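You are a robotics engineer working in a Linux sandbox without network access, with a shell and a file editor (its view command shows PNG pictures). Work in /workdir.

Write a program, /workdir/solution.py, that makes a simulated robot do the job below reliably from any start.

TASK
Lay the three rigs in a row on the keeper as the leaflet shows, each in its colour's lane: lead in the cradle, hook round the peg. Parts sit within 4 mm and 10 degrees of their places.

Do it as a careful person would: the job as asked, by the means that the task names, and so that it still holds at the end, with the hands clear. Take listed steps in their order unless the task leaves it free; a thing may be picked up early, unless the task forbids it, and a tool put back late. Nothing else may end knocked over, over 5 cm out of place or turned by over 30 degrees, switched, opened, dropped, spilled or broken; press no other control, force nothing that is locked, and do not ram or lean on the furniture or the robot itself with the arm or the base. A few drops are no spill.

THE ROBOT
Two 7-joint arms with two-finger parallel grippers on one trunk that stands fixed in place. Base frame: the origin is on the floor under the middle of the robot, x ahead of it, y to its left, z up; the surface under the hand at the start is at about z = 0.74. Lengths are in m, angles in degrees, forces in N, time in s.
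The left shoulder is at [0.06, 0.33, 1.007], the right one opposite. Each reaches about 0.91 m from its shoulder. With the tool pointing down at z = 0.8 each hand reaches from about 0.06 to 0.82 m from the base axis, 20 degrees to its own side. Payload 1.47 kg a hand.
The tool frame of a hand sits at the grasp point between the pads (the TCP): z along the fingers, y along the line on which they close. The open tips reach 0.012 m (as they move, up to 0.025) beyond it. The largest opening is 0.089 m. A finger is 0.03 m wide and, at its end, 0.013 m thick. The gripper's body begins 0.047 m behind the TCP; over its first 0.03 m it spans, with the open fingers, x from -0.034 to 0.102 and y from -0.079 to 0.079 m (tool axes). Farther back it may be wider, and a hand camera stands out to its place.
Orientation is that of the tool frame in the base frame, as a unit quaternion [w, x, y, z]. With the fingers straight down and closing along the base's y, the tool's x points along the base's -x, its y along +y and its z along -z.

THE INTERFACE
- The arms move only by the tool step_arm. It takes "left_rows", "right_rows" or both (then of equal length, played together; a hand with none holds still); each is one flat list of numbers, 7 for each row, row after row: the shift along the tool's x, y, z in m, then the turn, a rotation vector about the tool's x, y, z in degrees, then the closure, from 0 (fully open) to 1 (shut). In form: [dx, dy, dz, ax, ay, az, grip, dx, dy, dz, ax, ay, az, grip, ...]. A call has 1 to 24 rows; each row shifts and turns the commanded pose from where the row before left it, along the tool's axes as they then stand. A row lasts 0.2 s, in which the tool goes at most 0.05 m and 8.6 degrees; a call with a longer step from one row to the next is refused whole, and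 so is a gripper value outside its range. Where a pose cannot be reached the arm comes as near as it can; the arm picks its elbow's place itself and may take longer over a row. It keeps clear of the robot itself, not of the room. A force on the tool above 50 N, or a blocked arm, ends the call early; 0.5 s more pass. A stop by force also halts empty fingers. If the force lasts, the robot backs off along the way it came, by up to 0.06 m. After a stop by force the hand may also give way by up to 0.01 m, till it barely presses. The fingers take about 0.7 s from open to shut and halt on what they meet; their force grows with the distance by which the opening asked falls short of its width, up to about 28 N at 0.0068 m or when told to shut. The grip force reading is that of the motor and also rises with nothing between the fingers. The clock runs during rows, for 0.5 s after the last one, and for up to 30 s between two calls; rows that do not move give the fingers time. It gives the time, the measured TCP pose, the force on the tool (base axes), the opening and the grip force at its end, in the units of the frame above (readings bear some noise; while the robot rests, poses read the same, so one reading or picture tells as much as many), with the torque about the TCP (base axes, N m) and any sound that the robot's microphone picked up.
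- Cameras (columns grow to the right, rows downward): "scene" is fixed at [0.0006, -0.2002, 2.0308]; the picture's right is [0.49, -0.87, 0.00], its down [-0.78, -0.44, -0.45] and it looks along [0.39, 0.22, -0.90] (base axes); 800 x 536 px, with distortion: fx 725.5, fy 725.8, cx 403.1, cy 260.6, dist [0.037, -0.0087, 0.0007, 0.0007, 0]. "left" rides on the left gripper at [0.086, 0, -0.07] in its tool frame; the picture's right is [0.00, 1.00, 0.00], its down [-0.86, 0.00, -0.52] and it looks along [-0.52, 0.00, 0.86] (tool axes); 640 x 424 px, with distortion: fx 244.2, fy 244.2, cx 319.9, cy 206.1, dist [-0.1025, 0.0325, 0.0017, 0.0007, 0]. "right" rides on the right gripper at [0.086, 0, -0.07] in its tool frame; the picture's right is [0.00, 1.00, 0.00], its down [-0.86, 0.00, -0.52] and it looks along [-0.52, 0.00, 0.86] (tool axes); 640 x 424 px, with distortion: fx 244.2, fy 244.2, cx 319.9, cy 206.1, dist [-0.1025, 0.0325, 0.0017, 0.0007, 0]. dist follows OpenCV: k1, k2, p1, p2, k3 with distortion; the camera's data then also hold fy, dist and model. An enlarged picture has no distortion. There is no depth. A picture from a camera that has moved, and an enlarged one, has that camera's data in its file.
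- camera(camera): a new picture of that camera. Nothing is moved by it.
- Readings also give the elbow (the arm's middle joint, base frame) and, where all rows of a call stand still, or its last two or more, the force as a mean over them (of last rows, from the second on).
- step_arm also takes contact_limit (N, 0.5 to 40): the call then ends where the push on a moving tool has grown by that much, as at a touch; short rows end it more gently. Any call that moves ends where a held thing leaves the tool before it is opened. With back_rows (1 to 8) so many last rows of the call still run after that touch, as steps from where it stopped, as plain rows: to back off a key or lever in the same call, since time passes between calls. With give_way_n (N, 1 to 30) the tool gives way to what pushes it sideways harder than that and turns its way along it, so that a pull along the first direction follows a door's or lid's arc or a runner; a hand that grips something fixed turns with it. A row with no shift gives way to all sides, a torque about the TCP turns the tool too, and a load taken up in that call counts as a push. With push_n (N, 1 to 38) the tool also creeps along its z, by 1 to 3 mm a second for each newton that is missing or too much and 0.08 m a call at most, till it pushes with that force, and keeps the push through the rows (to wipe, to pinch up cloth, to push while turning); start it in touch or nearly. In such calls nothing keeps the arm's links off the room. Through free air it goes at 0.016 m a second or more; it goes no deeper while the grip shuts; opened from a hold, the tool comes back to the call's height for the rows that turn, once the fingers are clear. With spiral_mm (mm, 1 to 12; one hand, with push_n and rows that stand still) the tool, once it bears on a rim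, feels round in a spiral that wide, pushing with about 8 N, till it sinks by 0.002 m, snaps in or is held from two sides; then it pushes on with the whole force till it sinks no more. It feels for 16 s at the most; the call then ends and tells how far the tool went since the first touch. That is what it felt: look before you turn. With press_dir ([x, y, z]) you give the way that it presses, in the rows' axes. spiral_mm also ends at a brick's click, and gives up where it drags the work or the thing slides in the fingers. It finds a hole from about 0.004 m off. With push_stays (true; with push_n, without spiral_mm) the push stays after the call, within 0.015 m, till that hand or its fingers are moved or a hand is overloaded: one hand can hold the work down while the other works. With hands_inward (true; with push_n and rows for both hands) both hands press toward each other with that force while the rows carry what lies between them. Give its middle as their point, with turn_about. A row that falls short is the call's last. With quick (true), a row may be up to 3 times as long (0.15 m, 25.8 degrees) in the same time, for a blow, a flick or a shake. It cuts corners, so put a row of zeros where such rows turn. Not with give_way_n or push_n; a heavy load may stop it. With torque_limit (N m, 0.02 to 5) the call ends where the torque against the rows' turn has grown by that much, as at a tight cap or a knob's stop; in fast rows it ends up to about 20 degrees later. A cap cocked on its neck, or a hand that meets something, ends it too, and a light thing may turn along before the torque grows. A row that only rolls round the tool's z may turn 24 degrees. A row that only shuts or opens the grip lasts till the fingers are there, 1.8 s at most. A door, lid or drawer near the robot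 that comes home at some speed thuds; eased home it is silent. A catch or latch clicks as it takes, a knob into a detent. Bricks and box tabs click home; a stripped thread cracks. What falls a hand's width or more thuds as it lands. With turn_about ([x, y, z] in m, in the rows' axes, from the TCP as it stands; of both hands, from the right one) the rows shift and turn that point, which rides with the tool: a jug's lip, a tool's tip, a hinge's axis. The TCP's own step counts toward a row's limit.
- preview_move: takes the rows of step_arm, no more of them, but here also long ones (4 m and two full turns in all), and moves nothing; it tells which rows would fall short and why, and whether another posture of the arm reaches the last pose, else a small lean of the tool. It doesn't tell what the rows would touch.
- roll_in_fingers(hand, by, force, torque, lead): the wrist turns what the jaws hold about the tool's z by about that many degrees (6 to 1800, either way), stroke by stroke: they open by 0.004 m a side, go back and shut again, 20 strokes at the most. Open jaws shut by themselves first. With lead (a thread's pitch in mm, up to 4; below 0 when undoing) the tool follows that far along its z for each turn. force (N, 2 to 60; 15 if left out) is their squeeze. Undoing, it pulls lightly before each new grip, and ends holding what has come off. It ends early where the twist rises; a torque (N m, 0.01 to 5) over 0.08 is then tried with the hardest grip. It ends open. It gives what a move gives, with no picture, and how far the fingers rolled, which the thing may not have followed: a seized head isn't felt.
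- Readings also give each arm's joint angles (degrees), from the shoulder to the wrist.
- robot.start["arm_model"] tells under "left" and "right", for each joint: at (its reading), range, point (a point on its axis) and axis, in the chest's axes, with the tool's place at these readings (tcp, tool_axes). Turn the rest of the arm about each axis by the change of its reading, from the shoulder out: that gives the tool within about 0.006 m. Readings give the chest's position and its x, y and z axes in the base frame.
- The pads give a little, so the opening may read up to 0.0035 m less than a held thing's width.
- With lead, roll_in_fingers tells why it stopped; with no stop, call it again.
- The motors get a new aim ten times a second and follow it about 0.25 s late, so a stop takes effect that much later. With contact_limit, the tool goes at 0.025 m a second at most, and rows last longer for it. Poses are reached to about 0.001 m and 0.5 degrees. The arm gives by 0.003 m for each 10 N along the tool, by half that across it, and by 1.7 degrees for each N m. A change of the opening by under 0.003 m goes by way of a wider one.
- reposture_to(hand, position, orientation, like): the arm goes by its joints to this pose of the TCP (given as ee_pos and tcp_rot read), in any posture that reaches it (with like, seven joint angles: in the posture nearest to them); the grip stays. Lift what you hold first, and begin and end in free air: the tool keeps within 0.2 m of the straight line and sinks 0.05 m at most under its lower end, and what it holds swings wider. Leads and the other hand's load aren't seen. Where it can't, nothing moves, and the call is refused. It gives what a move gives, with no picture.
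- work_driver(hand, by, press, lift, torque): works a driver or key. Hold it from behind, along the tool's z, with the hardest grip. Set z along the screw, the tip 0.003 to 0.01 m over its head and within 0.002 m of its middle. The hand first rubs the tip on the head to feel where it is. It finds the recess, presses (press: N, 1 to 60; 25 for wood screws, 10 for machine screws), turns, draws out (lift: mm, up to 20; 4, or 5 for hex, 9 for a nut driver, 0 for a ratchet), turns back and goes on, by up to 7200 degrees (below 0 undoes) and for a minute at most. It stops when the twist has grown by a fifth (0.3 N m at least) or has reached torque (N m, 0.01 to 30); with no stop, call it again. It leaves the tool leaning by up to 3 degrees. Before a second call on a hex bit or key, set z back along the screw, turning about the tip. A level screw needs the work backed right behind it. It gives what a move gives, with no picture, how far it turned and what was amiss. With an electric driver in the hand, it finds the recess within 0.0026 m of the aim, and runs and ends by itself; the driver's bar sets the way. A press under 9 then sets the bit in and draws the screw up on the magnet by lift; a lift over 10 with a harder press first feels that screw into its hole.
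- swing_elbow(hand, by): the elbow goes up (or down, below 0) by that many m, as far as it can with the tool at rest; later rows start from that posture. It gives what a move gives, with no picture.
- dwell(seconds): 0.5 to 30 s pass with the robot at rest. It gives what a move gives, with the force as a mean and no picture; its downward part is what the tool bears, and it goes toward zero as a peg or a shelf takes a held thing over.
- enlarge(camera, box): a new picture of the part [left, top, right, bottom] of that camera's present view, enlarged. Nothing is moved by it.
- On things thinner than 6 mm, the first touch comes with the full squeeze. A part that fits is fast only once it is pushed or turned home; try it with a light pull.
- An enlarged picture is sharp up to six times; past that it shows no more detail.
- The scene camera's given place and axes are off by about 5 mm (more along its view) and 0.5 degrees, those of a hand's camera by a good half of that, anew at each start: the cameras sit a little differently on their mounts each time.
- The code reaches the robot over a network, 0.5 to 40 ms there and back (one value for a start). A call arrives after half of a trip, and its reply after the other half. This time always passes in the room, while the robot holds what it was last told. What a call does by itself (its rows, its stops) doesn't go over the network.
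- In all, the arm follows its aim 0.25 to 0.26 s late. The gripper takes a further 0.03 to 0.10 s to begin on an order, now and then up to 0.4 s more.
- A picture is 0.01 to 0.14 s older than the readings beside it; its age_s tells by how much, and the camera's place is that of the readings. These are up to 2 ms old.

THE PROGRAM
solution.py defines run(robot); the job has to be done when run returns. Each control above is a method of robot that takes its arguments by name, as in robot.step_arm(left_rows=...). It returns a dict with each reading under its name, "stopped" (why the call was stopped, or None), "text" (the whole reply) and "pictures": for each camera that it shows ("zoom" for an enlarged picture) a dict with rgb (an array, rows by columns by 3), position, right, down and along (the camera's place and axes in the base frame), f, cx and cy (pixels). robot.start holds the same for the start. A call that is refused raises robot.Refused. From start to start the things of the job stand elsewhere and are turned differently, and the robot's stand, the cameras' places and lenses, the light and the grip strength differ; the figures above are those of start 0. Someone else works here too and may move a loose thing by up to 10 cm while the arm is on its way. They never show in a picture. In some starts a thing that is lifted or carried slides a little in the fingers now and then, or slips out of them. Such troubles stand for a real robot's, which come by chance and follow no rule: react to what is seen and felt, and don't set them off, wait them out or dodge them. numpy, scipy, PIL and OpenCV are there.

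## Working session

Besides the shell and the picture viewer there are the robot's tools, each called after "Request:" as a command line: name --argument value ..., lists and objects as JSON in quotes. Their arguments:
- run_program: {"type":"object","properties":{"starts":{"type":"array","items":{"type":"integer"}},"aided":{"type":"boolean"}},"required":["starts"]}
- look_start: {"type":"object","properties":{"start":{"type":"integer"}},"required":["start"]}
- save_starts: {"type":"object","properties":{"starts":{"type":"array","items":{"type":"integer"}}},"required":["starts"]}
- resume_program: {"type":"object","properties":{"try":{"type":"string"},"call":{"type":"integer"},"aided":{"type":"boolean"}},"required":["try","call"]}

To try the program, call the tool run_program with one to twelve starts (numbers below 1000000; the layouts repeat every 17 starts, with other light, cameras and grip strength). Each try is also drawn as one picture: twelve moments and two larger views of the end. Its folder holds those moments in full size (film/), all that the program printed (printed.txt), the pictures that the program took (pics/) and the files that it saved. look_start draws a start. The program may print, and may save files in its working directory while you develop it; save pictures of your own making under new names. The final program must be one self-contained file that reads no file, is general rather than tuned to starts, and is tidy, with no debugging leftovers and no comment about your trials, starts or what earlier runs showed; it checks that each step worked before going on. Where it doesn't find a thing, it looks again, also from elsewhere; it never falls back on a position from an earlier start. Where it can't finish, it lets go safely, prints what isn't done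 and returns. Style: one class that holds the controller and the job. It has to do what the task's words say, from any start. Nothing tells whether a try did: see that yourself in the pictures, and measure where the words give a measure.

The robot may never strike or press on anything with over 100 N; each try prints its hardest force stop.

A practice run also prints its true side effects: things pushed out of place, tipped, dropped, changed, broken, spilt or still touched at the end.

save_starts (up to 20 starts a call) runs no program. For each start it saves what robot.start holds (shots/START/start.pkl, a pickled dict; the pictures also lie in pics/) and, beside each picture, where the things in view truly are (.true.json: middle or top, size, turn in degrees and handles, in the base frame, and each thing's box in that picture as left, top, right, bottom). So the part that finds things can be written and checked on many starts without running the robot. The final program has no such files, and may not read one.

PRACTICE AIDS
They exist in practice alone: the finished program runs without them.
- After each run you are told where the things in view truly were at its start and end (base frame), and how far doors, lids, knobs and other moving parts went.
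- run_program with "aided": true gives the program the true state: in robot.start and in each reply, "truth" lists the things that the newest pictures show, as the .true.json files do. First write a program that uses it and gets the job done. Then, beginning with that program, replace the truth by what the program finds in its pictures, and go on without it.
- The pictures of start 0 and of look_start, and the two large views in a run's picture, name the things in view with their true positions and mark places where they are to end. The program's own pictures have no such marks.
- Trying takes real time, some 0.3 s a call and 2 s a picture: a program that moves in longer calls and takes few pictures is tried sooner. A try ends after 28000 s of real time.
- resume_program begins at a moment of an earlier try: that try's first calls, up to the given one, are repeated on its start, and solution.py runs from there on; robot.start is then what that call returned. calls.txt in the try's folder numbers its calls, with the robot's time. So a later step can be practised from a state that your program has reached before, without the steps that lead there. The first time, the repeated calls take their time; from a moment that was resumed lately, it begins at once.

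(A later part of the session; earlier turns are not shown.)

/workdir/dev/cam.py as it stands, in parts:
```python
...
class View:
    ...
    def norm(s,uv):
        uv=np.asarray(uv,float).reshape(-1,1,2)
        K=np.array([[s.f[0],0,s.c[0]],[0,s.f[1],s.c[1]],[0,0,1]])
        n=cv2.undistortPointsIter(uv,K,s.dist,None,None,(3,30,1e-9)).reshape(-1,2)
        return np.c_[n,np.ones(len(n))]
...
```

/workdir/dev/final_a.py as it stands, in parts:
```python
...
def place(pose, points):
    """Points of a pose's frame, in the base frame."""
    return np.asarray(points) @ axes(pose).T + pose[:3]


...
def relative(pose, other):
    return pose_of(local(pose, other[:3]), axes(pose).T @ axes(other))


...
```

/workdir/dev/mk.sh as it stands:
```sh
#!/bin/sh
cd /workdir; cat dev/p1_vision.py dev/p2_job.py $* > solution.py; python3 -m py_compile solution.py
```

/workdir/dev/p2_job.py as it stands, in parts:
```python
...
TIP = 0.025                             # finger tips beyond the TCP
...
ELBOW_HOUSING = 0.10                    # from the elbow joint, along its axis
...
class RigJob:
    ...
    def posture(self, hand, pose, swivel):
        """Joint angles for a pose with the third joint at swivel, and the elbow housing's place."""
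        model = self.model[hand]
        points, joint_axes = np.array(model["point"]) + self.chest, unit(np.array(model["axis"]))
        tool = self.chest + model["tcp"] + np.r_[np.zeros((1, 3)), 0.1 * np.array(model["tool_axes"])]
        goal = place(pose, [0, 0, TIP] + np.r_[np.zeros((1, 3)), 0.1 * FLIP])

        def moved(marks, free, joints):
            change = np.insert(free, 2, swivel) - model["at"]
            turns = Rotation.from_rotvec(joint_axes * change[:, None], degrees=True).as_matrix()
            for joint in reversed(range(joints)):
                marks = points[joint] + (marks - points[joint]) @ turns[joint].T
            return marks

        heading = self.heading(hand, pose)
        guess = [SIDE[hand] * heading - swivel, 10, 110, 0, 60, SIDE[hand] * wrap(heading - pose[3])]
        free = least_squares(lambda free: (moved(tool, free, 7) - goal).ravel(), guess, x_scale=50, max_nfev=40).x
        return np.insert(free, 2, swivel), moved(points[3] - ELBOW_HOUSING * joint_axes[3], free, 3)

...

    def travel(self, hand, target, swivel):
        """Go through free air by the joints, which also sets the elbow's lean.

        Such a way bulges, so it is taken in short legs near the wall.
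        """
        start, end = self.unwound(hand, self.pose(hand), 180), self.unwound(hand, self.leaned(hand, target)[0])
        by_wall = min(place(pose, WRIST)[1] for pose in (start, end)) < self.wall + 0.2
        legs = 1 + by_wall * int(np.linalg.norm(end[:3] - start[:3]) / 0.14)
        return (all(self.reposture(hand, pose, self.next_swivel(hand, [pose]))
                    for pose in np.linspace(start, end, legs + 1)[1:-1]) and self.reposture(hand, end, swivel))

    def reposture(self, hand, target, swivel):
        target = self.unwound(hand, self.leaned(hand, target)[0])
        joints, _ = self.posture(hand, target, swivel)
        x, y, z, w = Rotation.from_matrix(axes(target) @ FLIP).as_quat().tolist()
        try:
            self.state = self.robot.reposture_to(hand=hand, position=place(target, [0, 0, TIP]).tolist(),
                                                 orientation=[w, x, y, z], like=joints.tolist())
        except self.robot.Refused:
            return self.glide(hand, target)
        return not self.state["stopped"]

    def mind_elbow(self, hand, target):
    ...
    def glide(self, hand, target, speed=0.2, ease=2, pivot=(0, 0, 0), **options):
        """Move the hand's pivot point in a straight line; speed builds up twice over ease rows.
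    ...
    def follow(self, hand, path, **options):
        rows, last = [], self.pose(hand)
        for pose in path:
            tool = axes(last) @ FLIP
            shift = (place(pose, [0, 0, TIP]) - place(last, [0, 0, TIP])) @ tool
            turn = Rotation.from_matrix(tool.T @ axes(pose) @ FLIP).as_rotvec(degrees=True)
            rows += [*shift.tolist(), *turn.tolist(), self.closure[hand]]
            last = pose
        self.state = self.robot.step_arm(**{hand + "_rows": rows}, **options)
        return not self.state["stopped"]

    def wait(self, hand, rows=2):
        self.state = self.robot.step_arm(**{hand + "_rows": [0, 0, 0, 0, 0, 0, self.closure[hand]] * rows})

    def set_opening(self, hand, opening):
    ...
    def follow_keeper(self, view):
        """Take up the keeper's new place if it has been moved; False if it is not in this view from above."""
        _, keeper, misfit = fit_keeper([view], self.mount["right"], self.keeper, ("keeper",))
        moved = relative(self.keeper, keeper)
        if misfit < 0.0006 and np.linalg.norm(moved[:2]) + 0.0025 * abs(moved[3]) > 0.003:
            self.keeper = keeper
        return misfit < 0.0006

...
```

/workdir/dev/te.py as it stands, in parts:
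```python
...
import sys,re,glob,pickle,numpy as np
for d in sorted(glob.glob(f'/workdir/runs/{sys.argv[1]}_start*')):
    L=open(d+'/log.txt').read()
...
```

View /workdir/runs/037_start203/film.png

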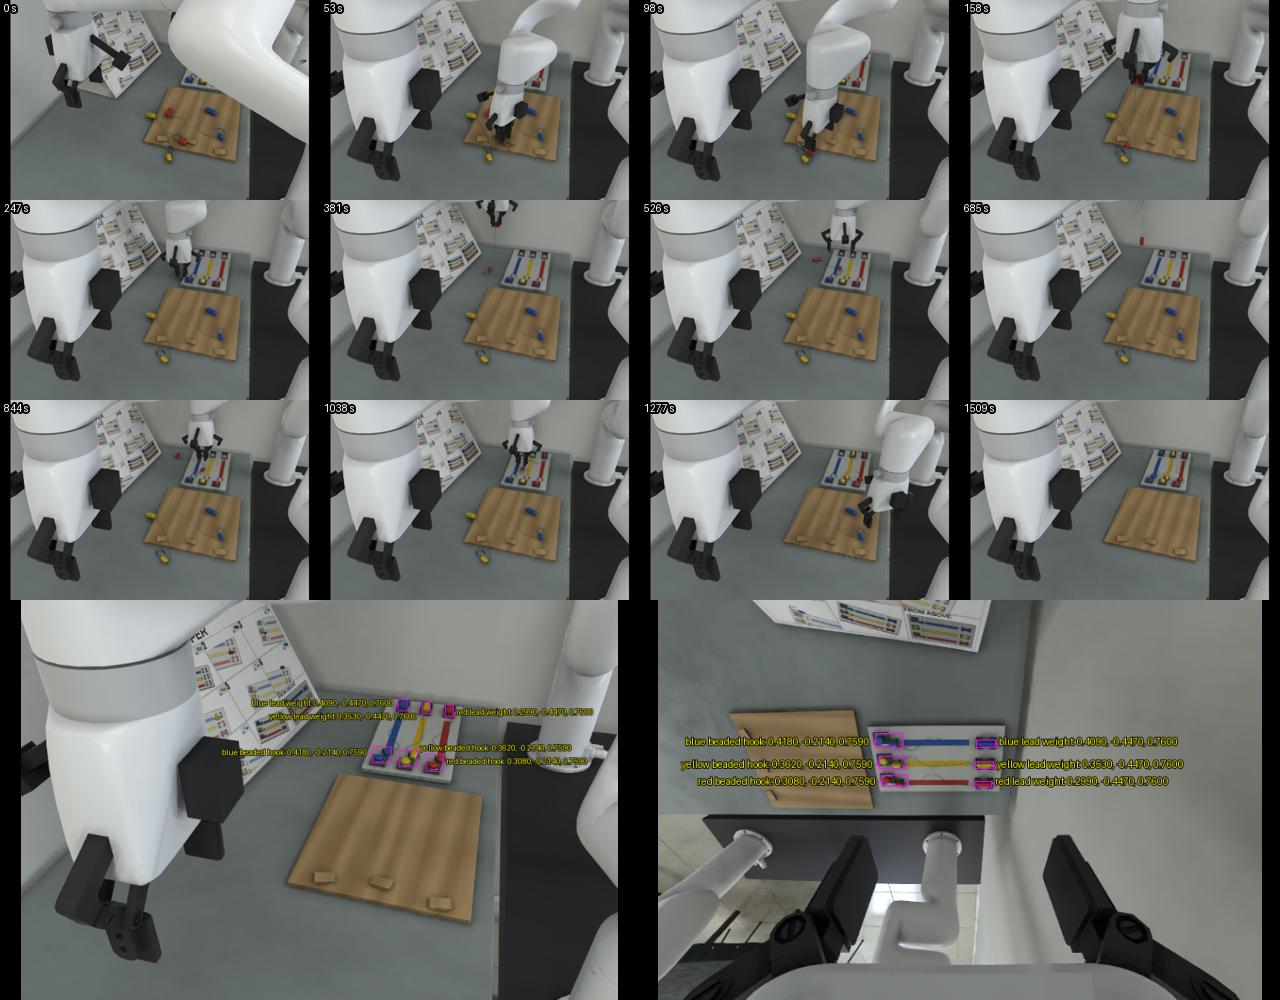

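```bash
cd /workdir; cat > dev/ends.py <<'EOF'
# last inspection pictures of every try of a run: python3 dev/ends.py 037
import sys,glob,cv2,numpy as np
rows={'lead':[], 'hook':[]}
for d in sorted(glob.glob(f'/workdir/runs/{sys.argv[1]}_start*')):
    fs=sorted(glob.glob(d+'/pics/*_zoom.png'),key=lambda f:int(f.split('/')[-1].split('_')[0]))[-12:]
    for i,f in enumerate(fs[1::2]):
        im=cv2.imread(f); h,w=im.shape[:2]; im=cv2.resize(im[:, w//2-h//2:w//2+h//2],(212,212),interpolation=cv2.INTER_AREA)
        cv2.putText(im,d.split('start')[-1],(4,16),0,0.55,(0,255,255),2)
        rows[('lead','hook')[i%2]].append(im)
for k,ims in rows.items():
    while len(ims)%6: ims.append(0*ims[0])
    cv2.imwrite(f'/tmp/{k}.png',np.vstack([np.hstack(ims[i:i+6]) for i in range(0,len(ims),6)]))
EOF
python3 dev/ends.py 037
```

```text
(no output)
```

View /tmp/hook.png

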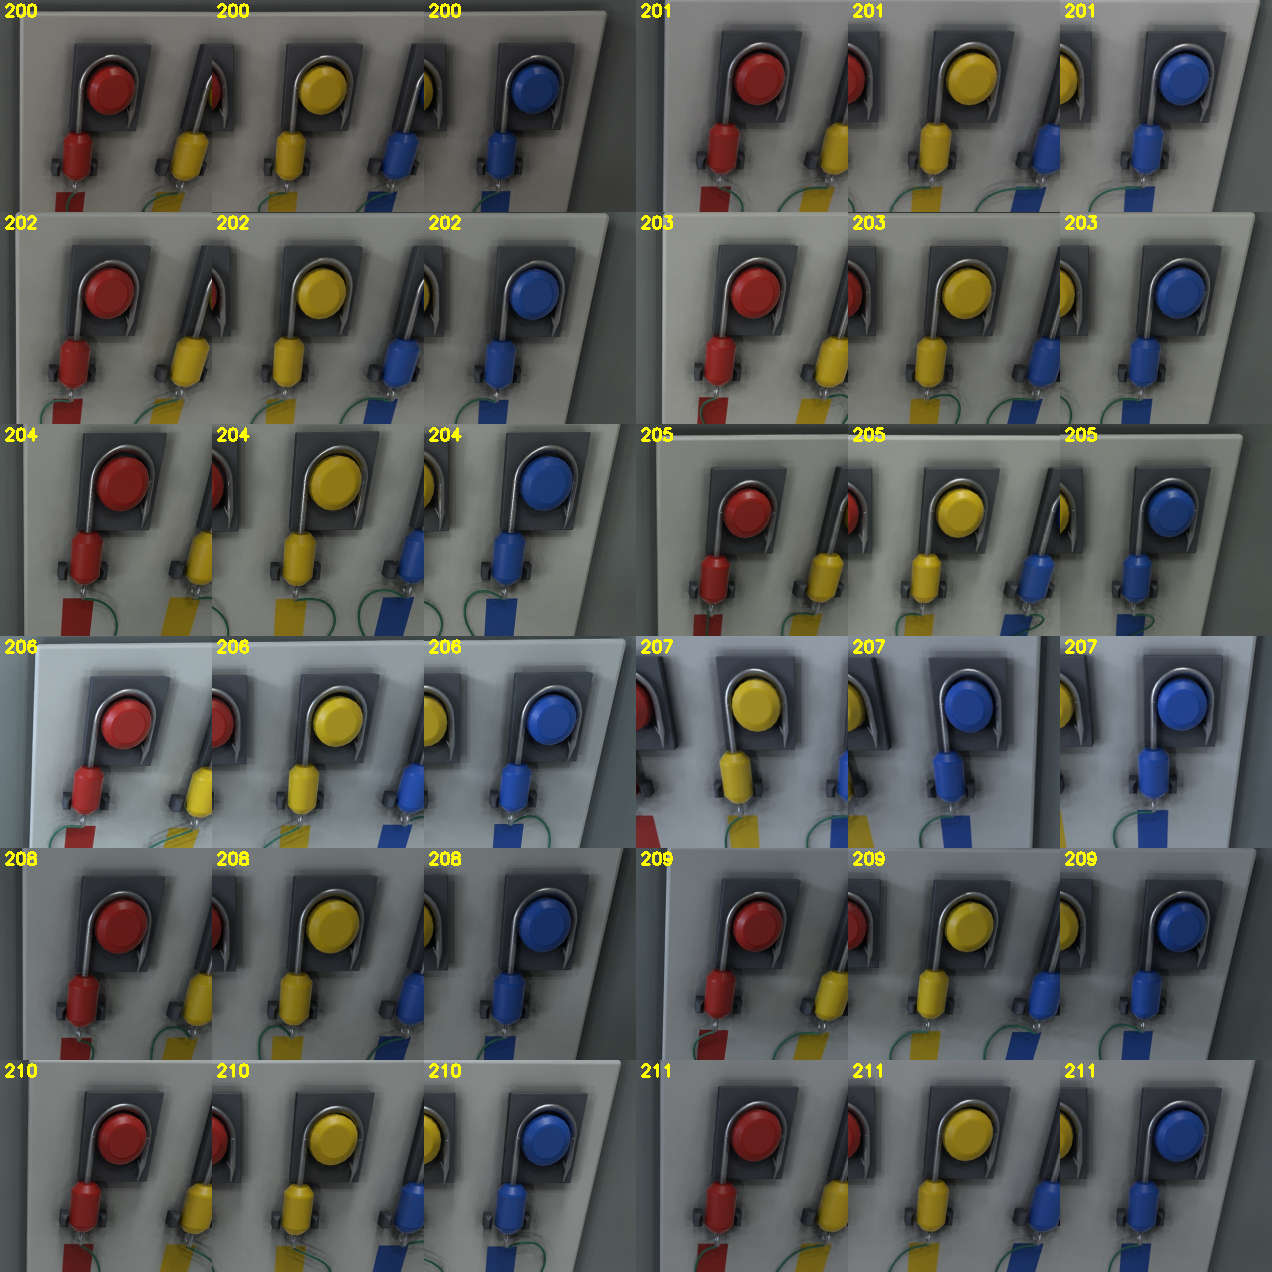

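View /tmp/lead.png

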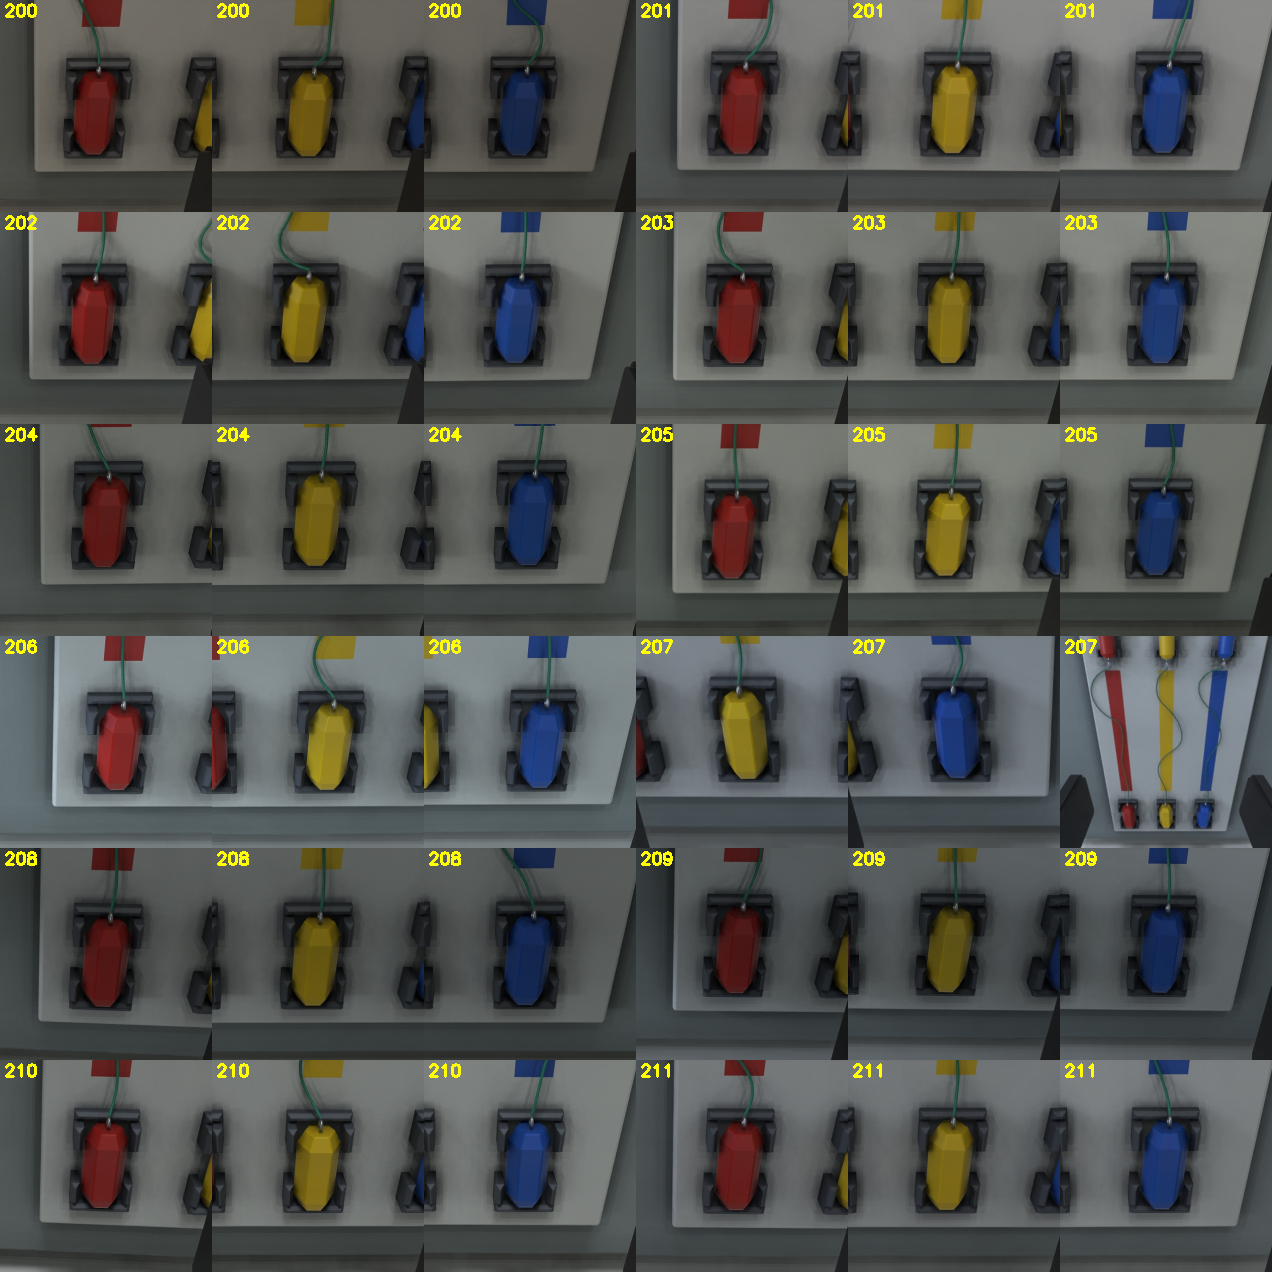

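```bash
cd /workdir; cat > dev/ends2.py <<'EOF'
import sys,glob,cv2,numpy as np
ims=[]
for d in sorted(glob.glob(f'/workdir/runs/{sys.argv[1]}_start*')):
    im=cv2.imread(d+'/film.png')[660:900,780:1120]
    im=cv2.resize(im,None,fx=1.35,fy=1.35,interpolation=cv2.INTER_CUBIC)
    cv2.putText(im,d.split('start')[-1],(4,20),0,0.7,(0,255,255),2); ims.append(im)
while len(ims)%3: ims.append(0*ims[0])
cv2.imwrite('/tmp/m.png',np.vstack([np.hstack(ims[i:i+3]) for i in range(0,len(ims),3)]))
EOF
python3 dev/ends2.py 037; ls runs/037_start207/pics | tail -32 | grep png | tr '\n' ' '
```

```text
911_zoom.png 926_zoom.png 935_zoom.png 938_zoom.png 944_zoom.png 947_zoom.png 950_zoom.png 957_zoom.png 963_zoom.png 968_zoom.png 974_zoom.png 977_zoom.png 984_zoom.png 987_zoom.png 993_zoom.png 996_zoom.png 
```

View /tmp/m.png

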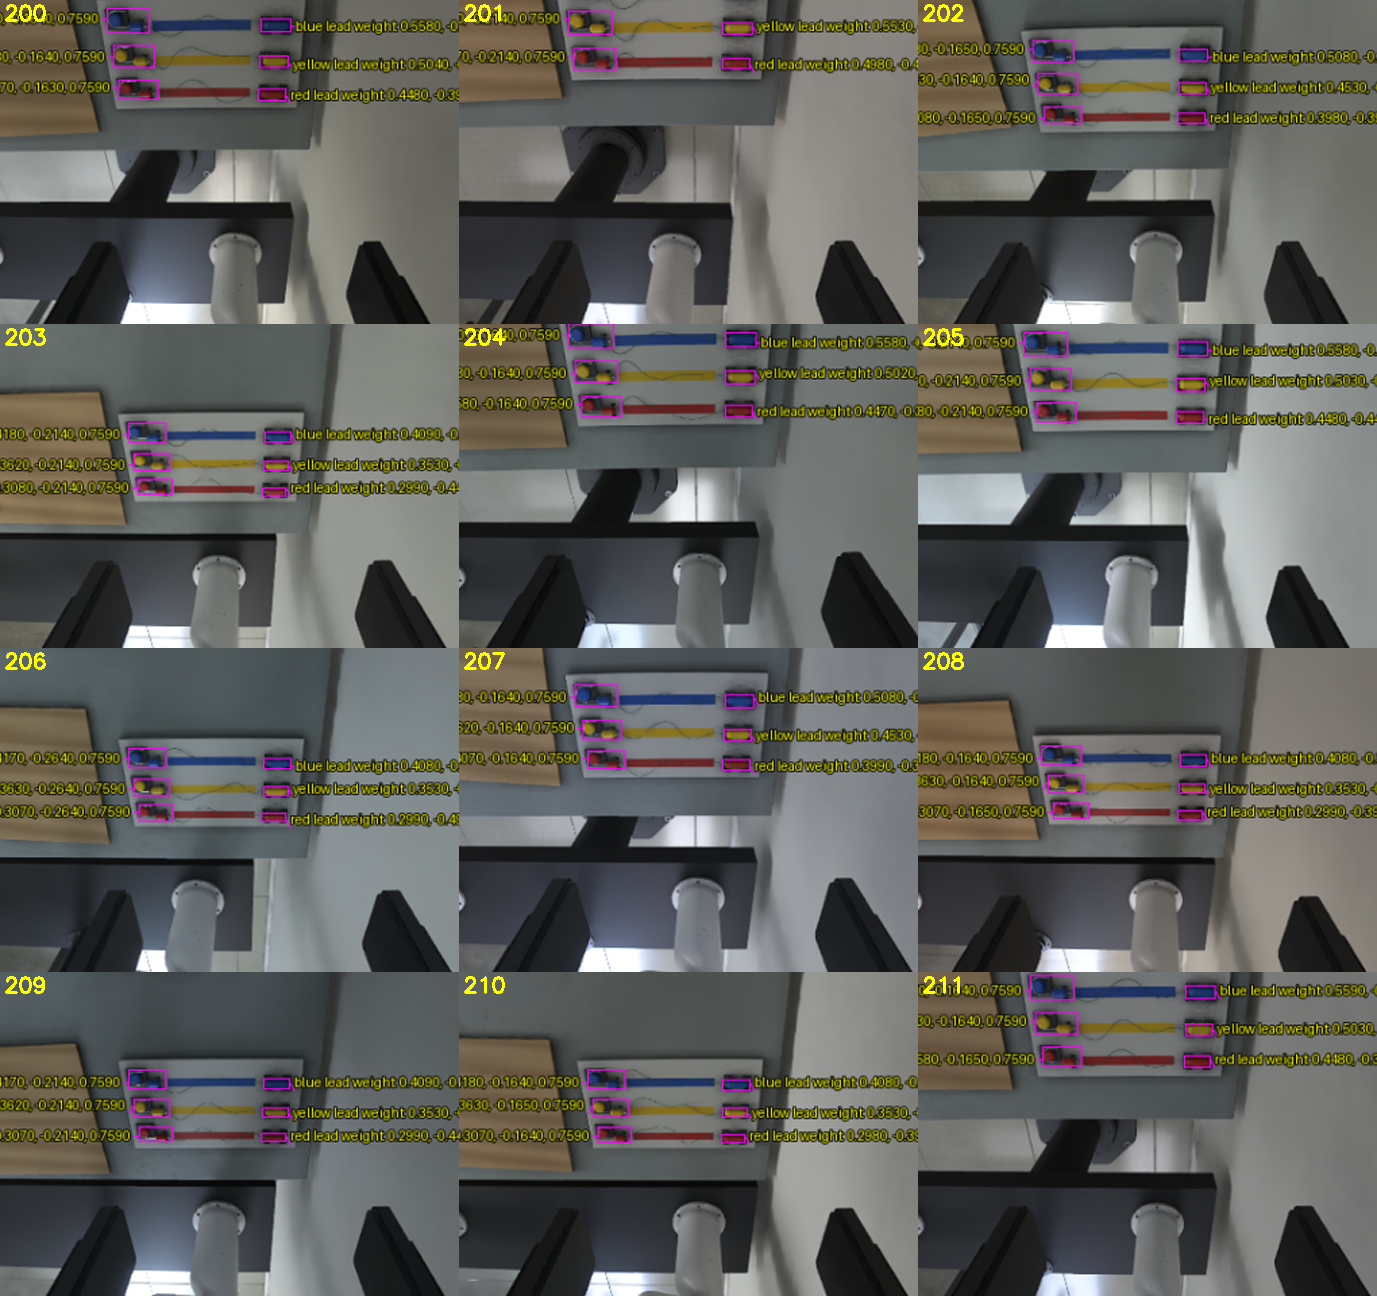

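```bash
cd /workdir; python3 - <<'EOF'
s=open('dev/p2_job.py').read()
def rep(a,b):
    global s
    assert s.count(a)==1,a
    s=s.replace(a,b)
rep('''    def travel(self, hand, target, swivel):
''','''    def moved(self, reply):
        """Keep the readings that a move ends with; False if it was stopped."""
        self.state = reply
        if "left the tool" in (reply["stopped"] or ""):
            print("A part has slipped from the fingers.")
        return not reply["stopped"]

    def travel(self, hand, target, swivel):
''')
rep('''            self.state = self.robot.reposture_to(hand=hand, position=place(target, [0, 0, TIP]).tolist(),
                                                 orientation=[w, x, y, z], like=joints.tolist())
        except self.robot.Refused:
            return self.glide(hand, target)
        return not self.state["stopped"]
''','''            return self.moved(self.robot.reposture_to(hand=hand, position=place(target, [0, 0, TIP]).tolist(),
                                                      orientation=[w, x, y, z], like=joints.tolist()))
        except self.robot.Refused:
            return self.glide(hand, target)
''')
rep('''        self.state = self.robot.step_arm(**{hand + "_rows": rows}, **options)
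        return not self.state["stopped"]
''','''        return self.moved(self.robot.step_arm(**{hand + "_rows": rows}, **options))
''')
rep('''        self.state = self.robot.step_arm(**{hand + "_rows": [0, 0, 0, 0, 0, 0, self.closure[hand]] * rows})
''','''        self.moved(self.robot.step_arm(**{hand + "_rows": [0, 0, 0, 0, 0, 0, self.closure[hand]] * rows}))
''')
# the local helper of posture() gets another name than the method
rep("def moved(marks, free, joints):","def turned(marks, free, joints):")
rep("(moved(tool, free, 7) - goal)","(turned(tool, free, 7) - goal)")
rep("moved(points[3] - ELBOW_HOUSING","turned(points[3] - ELBOW_HOUSING")
rep('''        moved = relative(self.keeper, keeper)
        if misfit < 0.0006 and np.linalg.norm(moved[:2]) + 0.0025 * abs(moved[3]) > 0.003:''','''        change = relative(self.keeper, keeper)
        if misfit < 0.0006 and np.linalg.norm(change[:2]) + 0.0025 * abs(change[3]) > 0.003:''')
open('dev/p2_job.py','w').write(s)
EOF
awk 'length>120' dev/p2_job.py; grep -h "held thing" runs/035_start116/log.txt | head -3; grep -rn "left the tool" dev/*.py dev/*.txt dev/*.md 2>/dev/null | head -5; grep -l "left the tool" runs/*/printed.txt | head -3; dev/mk.sh dev/p3_debug.py; python3 -c "print([(s,s%17) for s in (203,297,298,299,300,301,302,303,304,305,309,326)])"
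```

```text
 407.6    follow right the held thing left th [0.7117 -0.4141 0.7826 83.7 0.7 0.2] off [  0.1   0.1 -11.4] F [-0.1, 0.1, 0.0] w 0.0001 J3 -13.9 cr 0.000
dev/p2_job.py:167:        if "left the tool" in (reply["stopped"] or ""):
[(203, 16), (297, 8), (298, 9), (299, 10), (300, 11), (301, 12), (302, 13), (303, 14), (304, 15), (305, 16), (309, 3), (326, 3)]
```

Request:
run_program --starts '[203,297,298,299,300,301,302,303,304,305,309,326]' --aided true

```text
start 203: the program ran to its end; ended at 939 s after 677 calls; force stops 0; side effects: none; picture: runs/038_start203/film.png
truly, at the start (base frame, m): red beaded hook middle [0.381, 0.148, 0.754], turned 153.0 degrees; red lead weight middle [0.448, 0.037, 0.757], turned -93.0 degrees; yellow beaded hook middle [0.398, 0.21, 0.75], turned 120.0 degrees; yellow lead weight middle [0.503, 0.062, 0.753], turned -27.0 degrees; blue beaded hook middle [0.261, 0.09, 0.754], turned 121.0 degrees; blue lead weight middle [0.31, -0.012, 0.757], turned 156.0 degrees; rig parts board middle [0.351, 0.023, 0.747], turned -91.0 degrees; red rig braid middle [0.396, 0.094, 0.75]; blue rig braid middle [0.314, 0.066, 0.75]; yellow rig braid middle [0.428, 0.154, 0.748]; rig leaflet middle [0.731, -0.232, 0.873], turned -99.0 degrees; rig keeper middle [0.36, -0.33, 0.753], turned -90.0 degrees
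truly, at the end (base frame, m): red beaded hook middle [0.307, -0.214, 0.759], turned -89.0 degrees; red lead weight middle [0.297, -0.447, 0.76], turned -90.0 degrees; yellow beaded hook middle [0.362, -0.215, 0.759], turned -90.0 degrees; yellow lead weight middle [0.353, -0.447, 0.76], turned -91.0 degrees; blue beaded hook middle [0.417, -0.215, 0.759], turned -89.0 degrees; blue lead weight middle [0.408, -0.447, 0.76], turned -92.0 degrees
A part has slipped from the fingers.
t 939.5 pics 113 {'red': ['hook', 'lead'], 'yellow': ['hook', 'lead'], 'blue': ['hook', 'lead']}

start 297: the program ran to its end; ended at 922 s after 651 calls; force stops 0; side effects: none; picture: runs/038_start297/film.png
truly, at the start (base frame, m): red beaded hook middle [0.467, 0.138, 0.754], turned 157.0 degrees; red lead weight middle [0.547, 0.087, 0.757], turned -61.0 degrees; yellow beaded hook middle [0.632, 0.215, 0.745], turned 125.0 degrees; yellow lead weight middle [0.479, 0.2, 0.757], turned -168.0 degrees; blue beaded hook middle [0.385, 0.203, 0.754], turned 77.0 degrees; blue lead weight middle [0.449, 0.069, 0.757], turned 4.0 degrees; rig keeper middle [0.46, -0.28, 0.753], turned -90.0 degrees; rig parts board middle [0.47, 0.101, 0.747], turned -83.0 degrees; red rig braid middle [0.501, 0.112, 0.75]; blue rig braid middle [0.423, 0.15, 0.75]; yellow rig braid middle [0.565, 0.216, 0.748]; rig leaflet middle [0.842, -0.146, 0.873], turned -96.0 degrees
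truly, at the end (base frame, m): red beaded hook middle [0.408, -0.164, 0.759], turned -92.0 degrees; red lead weight middle [0.398, -0.397, 0.76], turned -90.0 degrees; yellow beaded hook middle [0.462, -0.164, 0.759], turned -90.0 degrees; yellow lead weight middle [0.453, -0.398, 0.76], turned -92.0 degrees; blue beaded hook middle [0.517, -0.164, 0.759], turned -90.0 degrees; blue lead weight middle [0.508, -0.396, 0.76], turned -90.0 degrees
t 921.8 pics 108 {'red': ['hook', 'lead'], 'yellow': ['hook', 'lead'], 'blue': ['hook', 'lead']}

start 298: the program ran to its end; ended at 884 s after 663 calls; force stops 0; side effects: none; picture: runs/038_start298/film.png
truly, at the start (base frame, m): red beaded hook middle [0.527, 0.147, 0.754], turned 140.0 degrees; red lead weight middle [0.601, 0.034, 0.757], turned 166.0 degrees; yellow beaded hook middle [0.413, 0.154, 0.745], turned -108.0 degrees; yellow lead weight middle [0.395, 0.012, 0.748], turned 139.0 degrees; blue beaded hook middle [0.57, 0.263, 0.745], turned -77.0 degrees; blue lead weight middle [0.607, 0.132, 0.757], turned 180.0 degrees; yellow rig braid middle [0.423, 0.062, 0.745]; rig parts board middle [0.579, 0.045, 0.747], turned -94.0 degrees; blue rig braid middle [0.574, 0.149, 0.75]; rig keeper middle [0.51, -0.33, 0.753], turned -90.0 degrees; red rig braid middle [0.558, 0.093, 0.75]; rig leaflet middle [0.889, -0.119, 0.873], turned -83.0 degrees
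truly, at the end (base frame, m): red beaded hook middle [0.457, -0.214, 0.759], turned -89.0 degrees; red lead weight middle [0.448, -0.447, 0.76], turned -91.0 degrees; yellow beaded hook middle [0.513, -0.214, 0.759], turned -92.0 degrees; yellow lead weight middle [0.504, -0.447, 0.76], turned -90.0 degrees; blue beaded hook middle [0.568, -0.214, 0.759], turned -89.0 degrees; blue lead weight middle [0.558, -0.447, 0.76], turned -90.0 degrees
A part has slipped from the fingers.
t 883.6 pics 115 {'red': ['hook', 'lead'], 'yellow': ['hook', 'lead'], 'blue': ['hook', 'lead']}

start 299: the program ran to its end; ended at 1244 s after 884 calls; force stops 1, the hardest at 50 N; side effects: none; picture: runs/038_start299/film.png
truly, at the start (base frame, m): red beaded hook middle [0.416, 0.01, 0.745], turned -45.0 degrees; red lead weight middle [0.616, -0.017, 0.757], turned -86.0 degrees; yellow beaded hook middle [0.348, 0.192, 0.745], turned 123.0 degrees; yellow lead weight middle [0.39, 0.063, 0.748], turned 22.0 degrees; blue beaded hook middle [0.656, 0.255, 0.75], turned 121.0 degrees; blue lead weight middle [0.486, 0.271, 0.748], turned -139.0 degrees; blue rig braid middle [0.562, 0.299, 0.742]; red rig braid middle [0.522, -0.027, 0.75]; rig keeper middle [0.51, -0.28, 0.753], turned -90.0 degrees; yellow rig braid middle [0.333, 0.135, 0.732]; rig parts board middle [0.561, 0.082, 0.747], turned -82.0 degrees
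truly, at the end (base frame, m): red beaded hook middle [0.458, -0.164, 0.759], turned -90.0 degrees; red lead weight middle [0.448, -0.397, 0.76], turned -90.0 degrees; yellow beaded hook middle [0.512, -0.165, 0.759], turned -91.0 degrees; yellow lead weight middle [0.503, -0.395, 0.761], turned -90.0 degrees; blue beaded hook middle [0.567, -0.164, 0.759], turned -91.0 degrees; blue lead weight middle [0.558, -0.397, 0.76], turned -92.0 degrees
t 1243.6 pics 139 {'red': ['hook', 'lead'], 'yellow': ['hook', 'lead'], 'blue': ['hook', 'lead']}

start 300: the program ran to its end; ended at 836 s after 596 calls; force stops 0; side effects: none; picture: runs/038_start300/film.png
truly, at the start (base frame, m): red beaded hook middle [0.567, 0.1, 0.753], turned -155.0 degrees; red lead weight middle [0.479, -0.116, 0.757], turned -43.0 degrees; yellow beaded hook middle [0.25, 0.07, 0.75], turned 86.0 degrees; yellow lead weight middle [0.287, -0.074, 0.757], turned 174.0 degrees; blue beaded hook middle [0.289, 0.038, 0.754], turned 140.0 degrees; blue lead weight middle [0.352, 0.016, 0.757], turned 92.0 degrees; red rig braid middle [0.497, -0.004, 0.751]; rig parts board middle [0.401, 0.018, 0.747], turned -88.0 degrees; yellow rig braid middle [0.298, 0.017, 0.75]; blue rig braid middle [0.327, 0.046, 0.75]; rig keeper middle [0.36, -0.33, 0.753], turned -90.0 degrees; rig leaflet middle [0.716, -0.256, 0.873], turned -93.0 degrees
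truly, at the end (base frame, m): red beaded hook middle [0.307, -0.214, 0.759], turned -92.0 degrees; red lead weight middle [0.298, -0.447, 0.76], turned -90.0 degrees; yellow beaded hook middle [0.362, -0.214, 0.759], turned -91.0 degrees; yellow lead weight middle [0.353, -0.447, 0.76], turned -90.0 degrees; blue beaded hook middle [0.418, -0.214, 0.759], turned -89.0 degrees; blue lead weight middle [0.408, -0.447, 0.76], turned -90.0 degrees
t 836.4 pics 101 {'red': ['hook', 'lead'], 'yellow': ['hook', 'lead'], 'blue': ['hook', 'lead']}

start 301: the program ran to its end; ended at 1005 s after 723 calls; force stops 0; side effects: none; picture: runs/038_start301/film.png
truly, at the start (base frame, m): red beaded hook middle [0.562, -0.046, 0.75], turned -146.0 degrees; red lead weight middle [0.418, -0.006, 0.757], turned -41.0 degrees; yellow beaded hook middle [0.377, 0.189, 0.754], turned 96.0 degrees; yellow lead weight middle [0.422, 0.039, 0.757], turned -164.0 degrees; blue beaded hook middle [0.36, 0.166, 0.754], turned -72.0 degrees; blue lead weight middle [0.355, 0.038, 0.757], turned 14.0 degrees; yellow rig braid middle [0.401, 0.132, 0.75]; rig parts board middle [0.425, 0.117, 0.747], turned -93.0 degrees; blue rig braid middle [0.342, 0.082, 0.754]; red rig braid middle [0.486, 0.005, 0.75]; rig keeper middle [0.41, -0.28, 0.753], turned -90.0 degrees; rig leaflet middle [0.772, -0.124, 0.873], turned -80.0 degrees
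truly, at the end (base frame, m): red beaded hook middle [0.358, -0.164, 0.759], turned -90.0 degrees; red lead weight middle [0.348, -0.398, 0.76], turned -90.0 degrees; yellow beaded hook middle [0.413, -0.164, 0.759], turned -90.0 degrees; yellow lead weight middle [0.403, -0.397, 0.76], turned -91.0 degrees; blue beaded hook middle [0.467, -0.164, 0.759], turned -90.0 degrees; blue lead weight middle [0.459, -0.397, 0.76], turned -90.0 degrees
A part has slipped from the fingers.
t 1004.9 pics 121 {'red': ['hook', 'lead'], 'yellow': ['hook', 'lead'], 'blue': ['hook', 'lead']}

start 302: the program ran to its end; ended at 1077 s after 775 calls; force stops 1, the hardest at 50 N; side effects: none; picture: runs/038_start302/film.png
truly, at the start (base frame, m): red beaded hook middle [0.61, 0.207, 0.756], turned -67.0 degrees; red lead weight middle [0.6, 0.086, 0.758], turned -127.0 degrees; yellow beaded hook middle [0.496, 0.135, 0.756], turned 17.0 degrees; yellow lead weight middle [0.415, -0.034, 0.757], turned 159.0 degrees; blue beaded hook middle [0.461, 0.17, 0.754], turned -57.0 degrees; blue lead weight middle [0.499, 0.068, 0.757], turned 8.0 degrees; blue rig braid middle [0.506, 0.09, 0.751]; yellow rig braid middle [0.48, 0.048, 0.751]; rig parts board middle [0.509, 0.092, 0.747], turned -88.0 degrees; rig keeper middle [0.51, -0.28, 0.753], turned -90.0 degrees; red rig braid middle [0.609, 0.104, 0.75]
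truly, at the end (base frame, m): red beaded hook middle [0.458, -0.164, 0.759], turned -90.0 degrees; red lead weight middle [0.448, -0.398, 0.76], turned -91.0 degrees; yellow beaded hook middle [0.512, -0.164, 0.759], turned -90.0 degrees; yellow lead weight middle [0.503, -0.397, 0.76], turned -90.0 degrees; blue beaded hook middle [0.567, -0.164, 0.759], turned -90.0 degrees; blue lead weight middle [0.558, -0.397, 0.76], turned -92.0 degrees
A part has slipped from the fingers.
t 1077.3 pics 128 {'red': ['hook', 'lead'], 'yellow': ['hook', 'lead'], 'blue': ['hook', 'lead']}

start 303: the program ran to its end; ended at 1188 s after 870 calls; force stops 0; side effects: none; picture: runs/038_start303/film.png
truly, at the start (base frame, m): red beaded hook middle [0.77, -0.038, 0.745], turned -97.0 degrees; red lead weight middle [0.706, -0.073, 0.757], turned 99.0 degrees; yellow beaded hook middle [0.546, 0.086, 0.754], turned 20.0 degrees; yellow lead weight middle [0.462, -0.081, 0.757], turned -85.0 degrees; blue beaded hook middle [0.502, 0.235, 0.745], turned -58.0 degrees; blue lead weight middle [0.399, 0.141, 0.748], turned -107.0 degrees; blue rig braid middle [0.459, 0.175, 0.744]; rig keeper middle [0.56, -0.33, 0.753], turned -90.0 degrees; yellow rig braid middle [0.511, 0.026, 0.753]; rig parts board middle [0.576, 0.021, 0.747], turned -89.0 degrees; red rig braid middle [0.707, -0.055, 0.748]
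truly, at the end (base frame, m): red beaded hook middle [0.508, -0.214, 0.759], turned -90.0 degrees; red lead weight middle [0.498, -0.448, 0.76], turned -92.0 degrees; yellow beaded hook middle [0.563, -0.214, 0.759], turned -90.0 degrees; yellow lead weight middle [0.553, -0.447, 0.76], turned -89.0 degrees; blue beaded hook middle [0.618, -0.214, 0.759], turned -91.0 degrees; blue lead weight middle [0.608, -0.447, 0.76], turned -90.0 degrees
A part has slipped from the fingers.
t 1188.0 pics 145 {'red': ['hook', 'lead'], 'yellow': ['hook', 'lead'], 'blue': ['hook', 'lead']}

start 304: the program ran to its end; ended at 1066 s after 747 calls; force stops 0; side effects: none; picture: runs/038_start304/film.png
truly, at the start (base frame, m): red beaded hook middle [0.676, 0.145, 0.745], turned -180.0 degrees; red lead weight middle [0.651, 0.019, 0.757], turned -20.0 degrees; yellow beaded hook middle [0.31, 0.218, 0.745], turned 73.0 degrees; yellow lead weight middle [0.345, 0.064, 0.749], turned -163.0 degrees; blue beaded hook middle [0.427, 0.276, 0.75], turned -58.0 degrees; blue lead weight middle [0.342, 0.144, 0.748], turned 92.0 degrees; blue rig braid middle [0.416, 0.162, 0.75]; yellow rig braid middle [0.347, 0.149, 0.741]; rig parts board middle [0.505, 0.115, 0.747], turned -85.0 degrees; rig keeper middle [0.46, -0.28, 0.753], turned -90.0 degrees; red rig braid middle [0.601, 0.088, 0.75]
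truly, at the end (base frame, m): red beaded hook middle [0.407, -0.164, 0.759], turned -90.0 degrees; red lead weight middle [0.398, -0.397, 0.76], turned -90.0 degrees; yellow beaded hook middle [0.462, -0.164, 0.759], turned -91.0 degrees; yellow lead weight middle [0.454, -0.397, 0.76], turned -90.0 degrees; blue beaded hook middle [0.517, -0.164, 0.759], turned -90.0 degrees; blue lead weight middle [0.508, -0.397, 0.76], turned -91.0 degrees
t 1065.7 pics 122 {'red': ['hook', 'lead'], 'yellow': ['hook', 'lead'], 'blue': ['hook', 'lead']}

start 305: the program ran to its end; ended at 677 s after 500 calls; force stops 0; side effects: none; picture: runs/038_start305/film.png
truly, at the start (base frame, m): red beaded hook middle [0.381, 0.148, 0.754], turned 153.0 degrees; red lead weight middle [0.448, 0.037, 0.757], turned -93.0 degrees; yellow beaded hook middle [0.398, 0.21, 0.75], turned 120.0 degrees; yellow lead weight middle [0.503, 0.062, 0.753], turned -27.0 degrees; blue beaded hook middle [0.261, 0.09, 0.754], turned 121.0 degrees; blue lead weight middle [0.31, -0.012, 0.757], turned 156.0 degrees; rig parts board middle [0.351, 0.023, 0.747], turned -91.0 degrees; red rig braid middle [0.396, 0.094, 0.75]; blue rig braid middle [0.314, 0.066, 0.75]; rig keeper middle [0.36, -0.33, 0.753], turned -90.0 degrees; rig leaflet middle [0.731, -0.232, 0.873], turned -99.0 degrees; yellow rig braid middle [0.428, 0.154, 0.748]
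truly, at the end (base frame, m): red beaded hook middle [0.307, -0.214, 0.759], turned -90.0 degrees; red lead weight middle [0.298, -0.448, 0.76], turned -89.0 degrees; yellow beaded hook middle [0.363, -0.214, 0.759], turned -91.0 degrees; yellow lead weight middle [0.354, -0.448, 0.76], turned -92.0 degrees; blue beaded hook middle [0.417, -0.214, 0.759], turned -90.0 degrees; blue lead weight middle [0.408, -0.447, 0.76], turned -91.0 degrees
t 677.1 pics 88 {'red': ['hook', 'lead'], 'yellow': ['hook', 'lead'], 'blue': ['hook', 'lead']}

start 309: the program ran to its end; ended at 1211 s after 850 calls; force stops 0; side effects: none; picture: runs/038_start309/film.png
truly, at the start (base frame, m): red beaded hook middle [0.622, 0.248, 0.753], turned -145.0 degrees; red lead weight middle [0.668, 0.096, 0.748], turned -60.0 degrees; yellow beaded hook middle [0.328, 0.077, 0.745], turned -132.0 degrees; yellow lead weight middle [0.467, 0.038, 0.757], turned 24.0 degrees; blue beaded hook middle [0.392, 0.073, 0.754], turned -169.0 degrees; blue lead weight middle [0.407, 0.037, 0.758], turned 93.0 degrees; rig keeper middle [0.46, -0.28, 0.753], turned -90.0 degrees; blue rig braid middle [0.421, 0.071, 0.751]; yellow rig braid middle [0.375, 0.064, 0.748]; rig parts board middle [0.506, 0.083, 0.747], turned -95.0 degrees; red rig braid middle [0.628, 0.176, 0.75]
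truly, at the end (base frame, m): red beaded hook middle [0.407, -0.164, 0.759], turned -90.0 degrees; red lead weight middle [0.399, -0.398, 0.76], turned -90.0 degrees; yellow beaded hook middle [0.462, -0.164, 0.759], turned -89.0 degrees; yellow lead weight middle [0.454, -0.398, 0.76], turned -90.0 degrees; blue beaded hook middle [0.517, -0.164, 0.759], turned -90.0 degrees; blue lead weight middle [0.509, -0.398, 0.76], turned -90.0 degrees
t 1210.6 pics 133 {'red': ['hook', 'lead'], 'yellow': ['hook', 'lead'], 'blue': ['hook', 'lead']}

start 326: the program ran to its end; ended at 2448 s after 1662 calls; force stops 0; side effects: none; picture: runs/038_start326/film.png
truly, at the start (base frame, m): red beaded hook middle [0.622, 0.248, 0.753], turned -145.0 degrees; red lead weight middle [0.668, 0.096, 0.748], turned -60.0 degrees; yellow beaded hook middle [0.328, 0.077, 0.745], turned -132.0 degrees; yellow lead weight middle [0.467, 0.038, 0.757], turned 24.0 degrees; blue beaded hook middle [0.392, 0.073, 0.754], turned -169.0 degrees; blue lead weight middle [0.407, 0.037, 0.758], turned 93.0 degrees; rig keeper middle [0.46, -0.28, 0.753], turned -90.0 degrees; blue rig braid middle [0.421, 0.071, 0.751]; yellow rig braid middle [0.375, 0.064, 0.748]; rig parts board middle [0.506, 0.083, 0.747], turned -95.0 degrees; red rig braid middle [0.628, 0.176, 0.75]; rig leaflet middle [0.834, -0.081, 0.873], turned -96.0 degrees
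truly, at the end (base frame, m): red beaded hook middle [0.407, -0.164, 0.759], turned -91.0 degrees; red lead weight middle [0.398, -0.397, 0.76], turned -91.0 degrees; yellow beaded hook middle [0.607, -0.391, 0.745], turned 146.0 degrees; yellow lead weight middle [0.57, -0.341, 0.748], turned -112.0 degrees; blue beaded hook middle [0.584, -0.413, 0.745], turned 94.0 degrees; blue lead weight middle [0.604, -0.359, 0.763], turned 59.0 degrees
Interrupted: TimeoutError()
Interrupted: TimeoutError()
Not done: the blue lead is not in its place.
Not done: the blue hook is not in its place.
t 2448.2 pics 253 {'red': ['hook', 'lead'], 'yellow': ['hook', 'lead'], 'blue': []}
```

```bash
cd /workdir; for s in 326 309 299 302; do python3 dev/sm.py 038 $s; echo; done
```

```text
326: cal-right |27 survey:r |40 fetch:rh cal-left drag MISS(v13) |81 fetch:rh drag SHORT8 MISS(v15) |109 fetch:rh aside LEFT |173 fetch:rh |241 lead:r ring60/t60 shift |285 fetch:rh |339 lead:r ring-60/t60 shift |380 fetch:rh |437 lead:r ring-60/t60 shift |480 fetch:rh |538 lead:r ring-60/t60 shift |582 fetch:rh |638 lead:r ring60/t120 shift |679 fetch:rh |734 lead:r ring0/t180 ok[89 t180] |788 hook:r roll_over |808 hook:r drag MISS(v78) |837 hook:r |869 hook:r roll_over |887 hook:r ok[89 t0] ok[89 t180] |941 survey:y ON:92hook draw_back |968 fetch:bh aside |1024 survey:y |1031 fetch:yh EXAM-NONE(v102) |1052 survey:y |1067 fetch:yh |1128 lead:y ring60/t120 shift SHORT21 F25 |1172 fetch:yh |1228 lead:y drag MISS(v120) |1263 lead:y drag MISS(v124) |1301 lead:y drag MISS(v128) |1341 fetch:yh |1399 lead:y drag MISS(v135) |1434 lead:y FOUL(v137) |1444 survey:y |1453 fetch:yl drag MISS(v141) |1478 lead:y ring60/t60 shift |1529 fetch:yh FOUL(v149) |1590 lead:y FOUL(v152) |1594 survey:y |1605 fetch:yl drag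 MISS(v156) |1629 lead:y ring0/t0 ok[89 t0] |1686 hook:y ok[90 t0] |1736 nudge:yh ok[90 t0] ok[89 t0] |1764 survey:b ONLY(lead) |1809 survey:b ONLY(lead) |1828 fetch:bl EXAM-NONE(v193) |1854 survey:b ONLY(lead) |1894 fetch:bl MISS(v205) |1918 survey:b ONLY(lead) |1940 fetch:bl drag MISS(v214) |1970 survey:b |1980 fetch:bh |2042 lead:b drag MISS(v223) |2077 lead:b ring60/t60 shift |2126 fetch:bh |2199 lead:b ring-60/t157 shift |2244 fetch:bh |2300 lead:b drag MISS(v245) |2338 lead:b ring-60/t120 shift |2387 fetch:bh abandon END 2439

309: cal-right |25 survey:r |39 fetch:rh cal-left drag SHORT13 MISS(v13) |80 fetch:rh aside LEFT |147 fetch:rh |212 lead:r ring60/t60 shift |256 fetch:rh |311 lead:r ring-60/t60 shift |349 fetch:rh |407 lead:r ring0/t0 ok[90 t0] |472 hook:r SIDE(v49) |513 hook:r ok[90 t0] ok[90 t0] |564 survey:y ON:59hook draw_back shift |610 fetch:bh aside |666 survey:y |673 fetch:yh |730 lead:y ring0/t180 ok[90 t180] |779 hook:y ok[91 t0] ok[90 t180] |837 survey:b |853 fetch:bh |908 lead:b ring-60/t120 shift |944 fetch:bh |998 lead:b ring0/t180 ok[90 t180] |1047 hook:b ok[90 t0] ok[90 t180] ok[90 t0] ok[90 t0] ok[90 t180] ok[91 t0] ok[90 t180] ok[90 t0] END 1201

299: cal-right |28 survey:r |41 fetch:rh drag MISS(v11) |68 fetch:rh drag MISS(v15) |98 fetch:rh |156 lead:r ring0/t0 ok[90 t0] |207 hook:r roll_over |228 hook:r ok[88 t0] |271 nudge:rh ok[90 t0] ok[90 t0] |296 survey:y |313 fetch:yh |378 lead:y ring60/t60 shift |417 fetch:yh |473 lead:y ring0/t0 ok[90 t5] |520 hook:y ok[89 t0] ok[90 t5] |581 survey:b |594 fetch:bh cal-left drag MISS(v76) |635 fetch:bh aside LEFT |689 fetch:bh drag MISS(v80) |727 fetch:bh SHORT19 |792 lead:b ring60/t120 shift |840 fetch:bh |896 lead:b ring60/t60 shift |939 fetch:bh |991 lead:b ring0/t0 ok[89 t0] |1036 hook:b roll_over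 |1059 hook:b roll_over |1081 hook:b roll_over |1103 hook:b ok[88 t0] |1147 nudge:bh ok[89 t0] ok[88 t0] ok[90 t0] ok[90 t0] ok[90 t4] ok[89 t0] ok[88 t0] ok[89 t0] END 1236

302: cal-right |25 survey:r |38 fetch:rh cal-left aside LEFT |107 fetch:rh |174 lead:r ring0/t0 ok[89 t0] |225 hook:r ok[90 t0] |267 nudge:rh ok[90 t0] ok[89 t0] |293 survey:y |309 fetch:yh |370 lead:y ring-60/t60 shift |407 fetch:yh |462 lead:y ring0/t0 ok[91 t0] |509 hook:y ok[90 t0] ok[90 t0] |561 survey:b |577 fetch:bh |636 lead:b EXAM-NONE(v73) |651 survey:b |660 lead:b ring-60/t120 shift |699 fetch:bh drag MISS(v85) |732 fetch:bh FOUL(v87) SHORT22 |785 lead:b ring0/t180 ok[90 t180] |833 hook:b roll_over |854 hook:b roll_over |876 hook:b SLIP abandon |898 hook:b roll_over |912 hook:b roll_over |936 hook:b roll_over |956 hook:b ok[90 t0] ok[88 t180] ok[89 t0] ok[90 t0] ok[90 t0] ok[90 t0] ok[88 t180] ok[90 t0] END 1071
```

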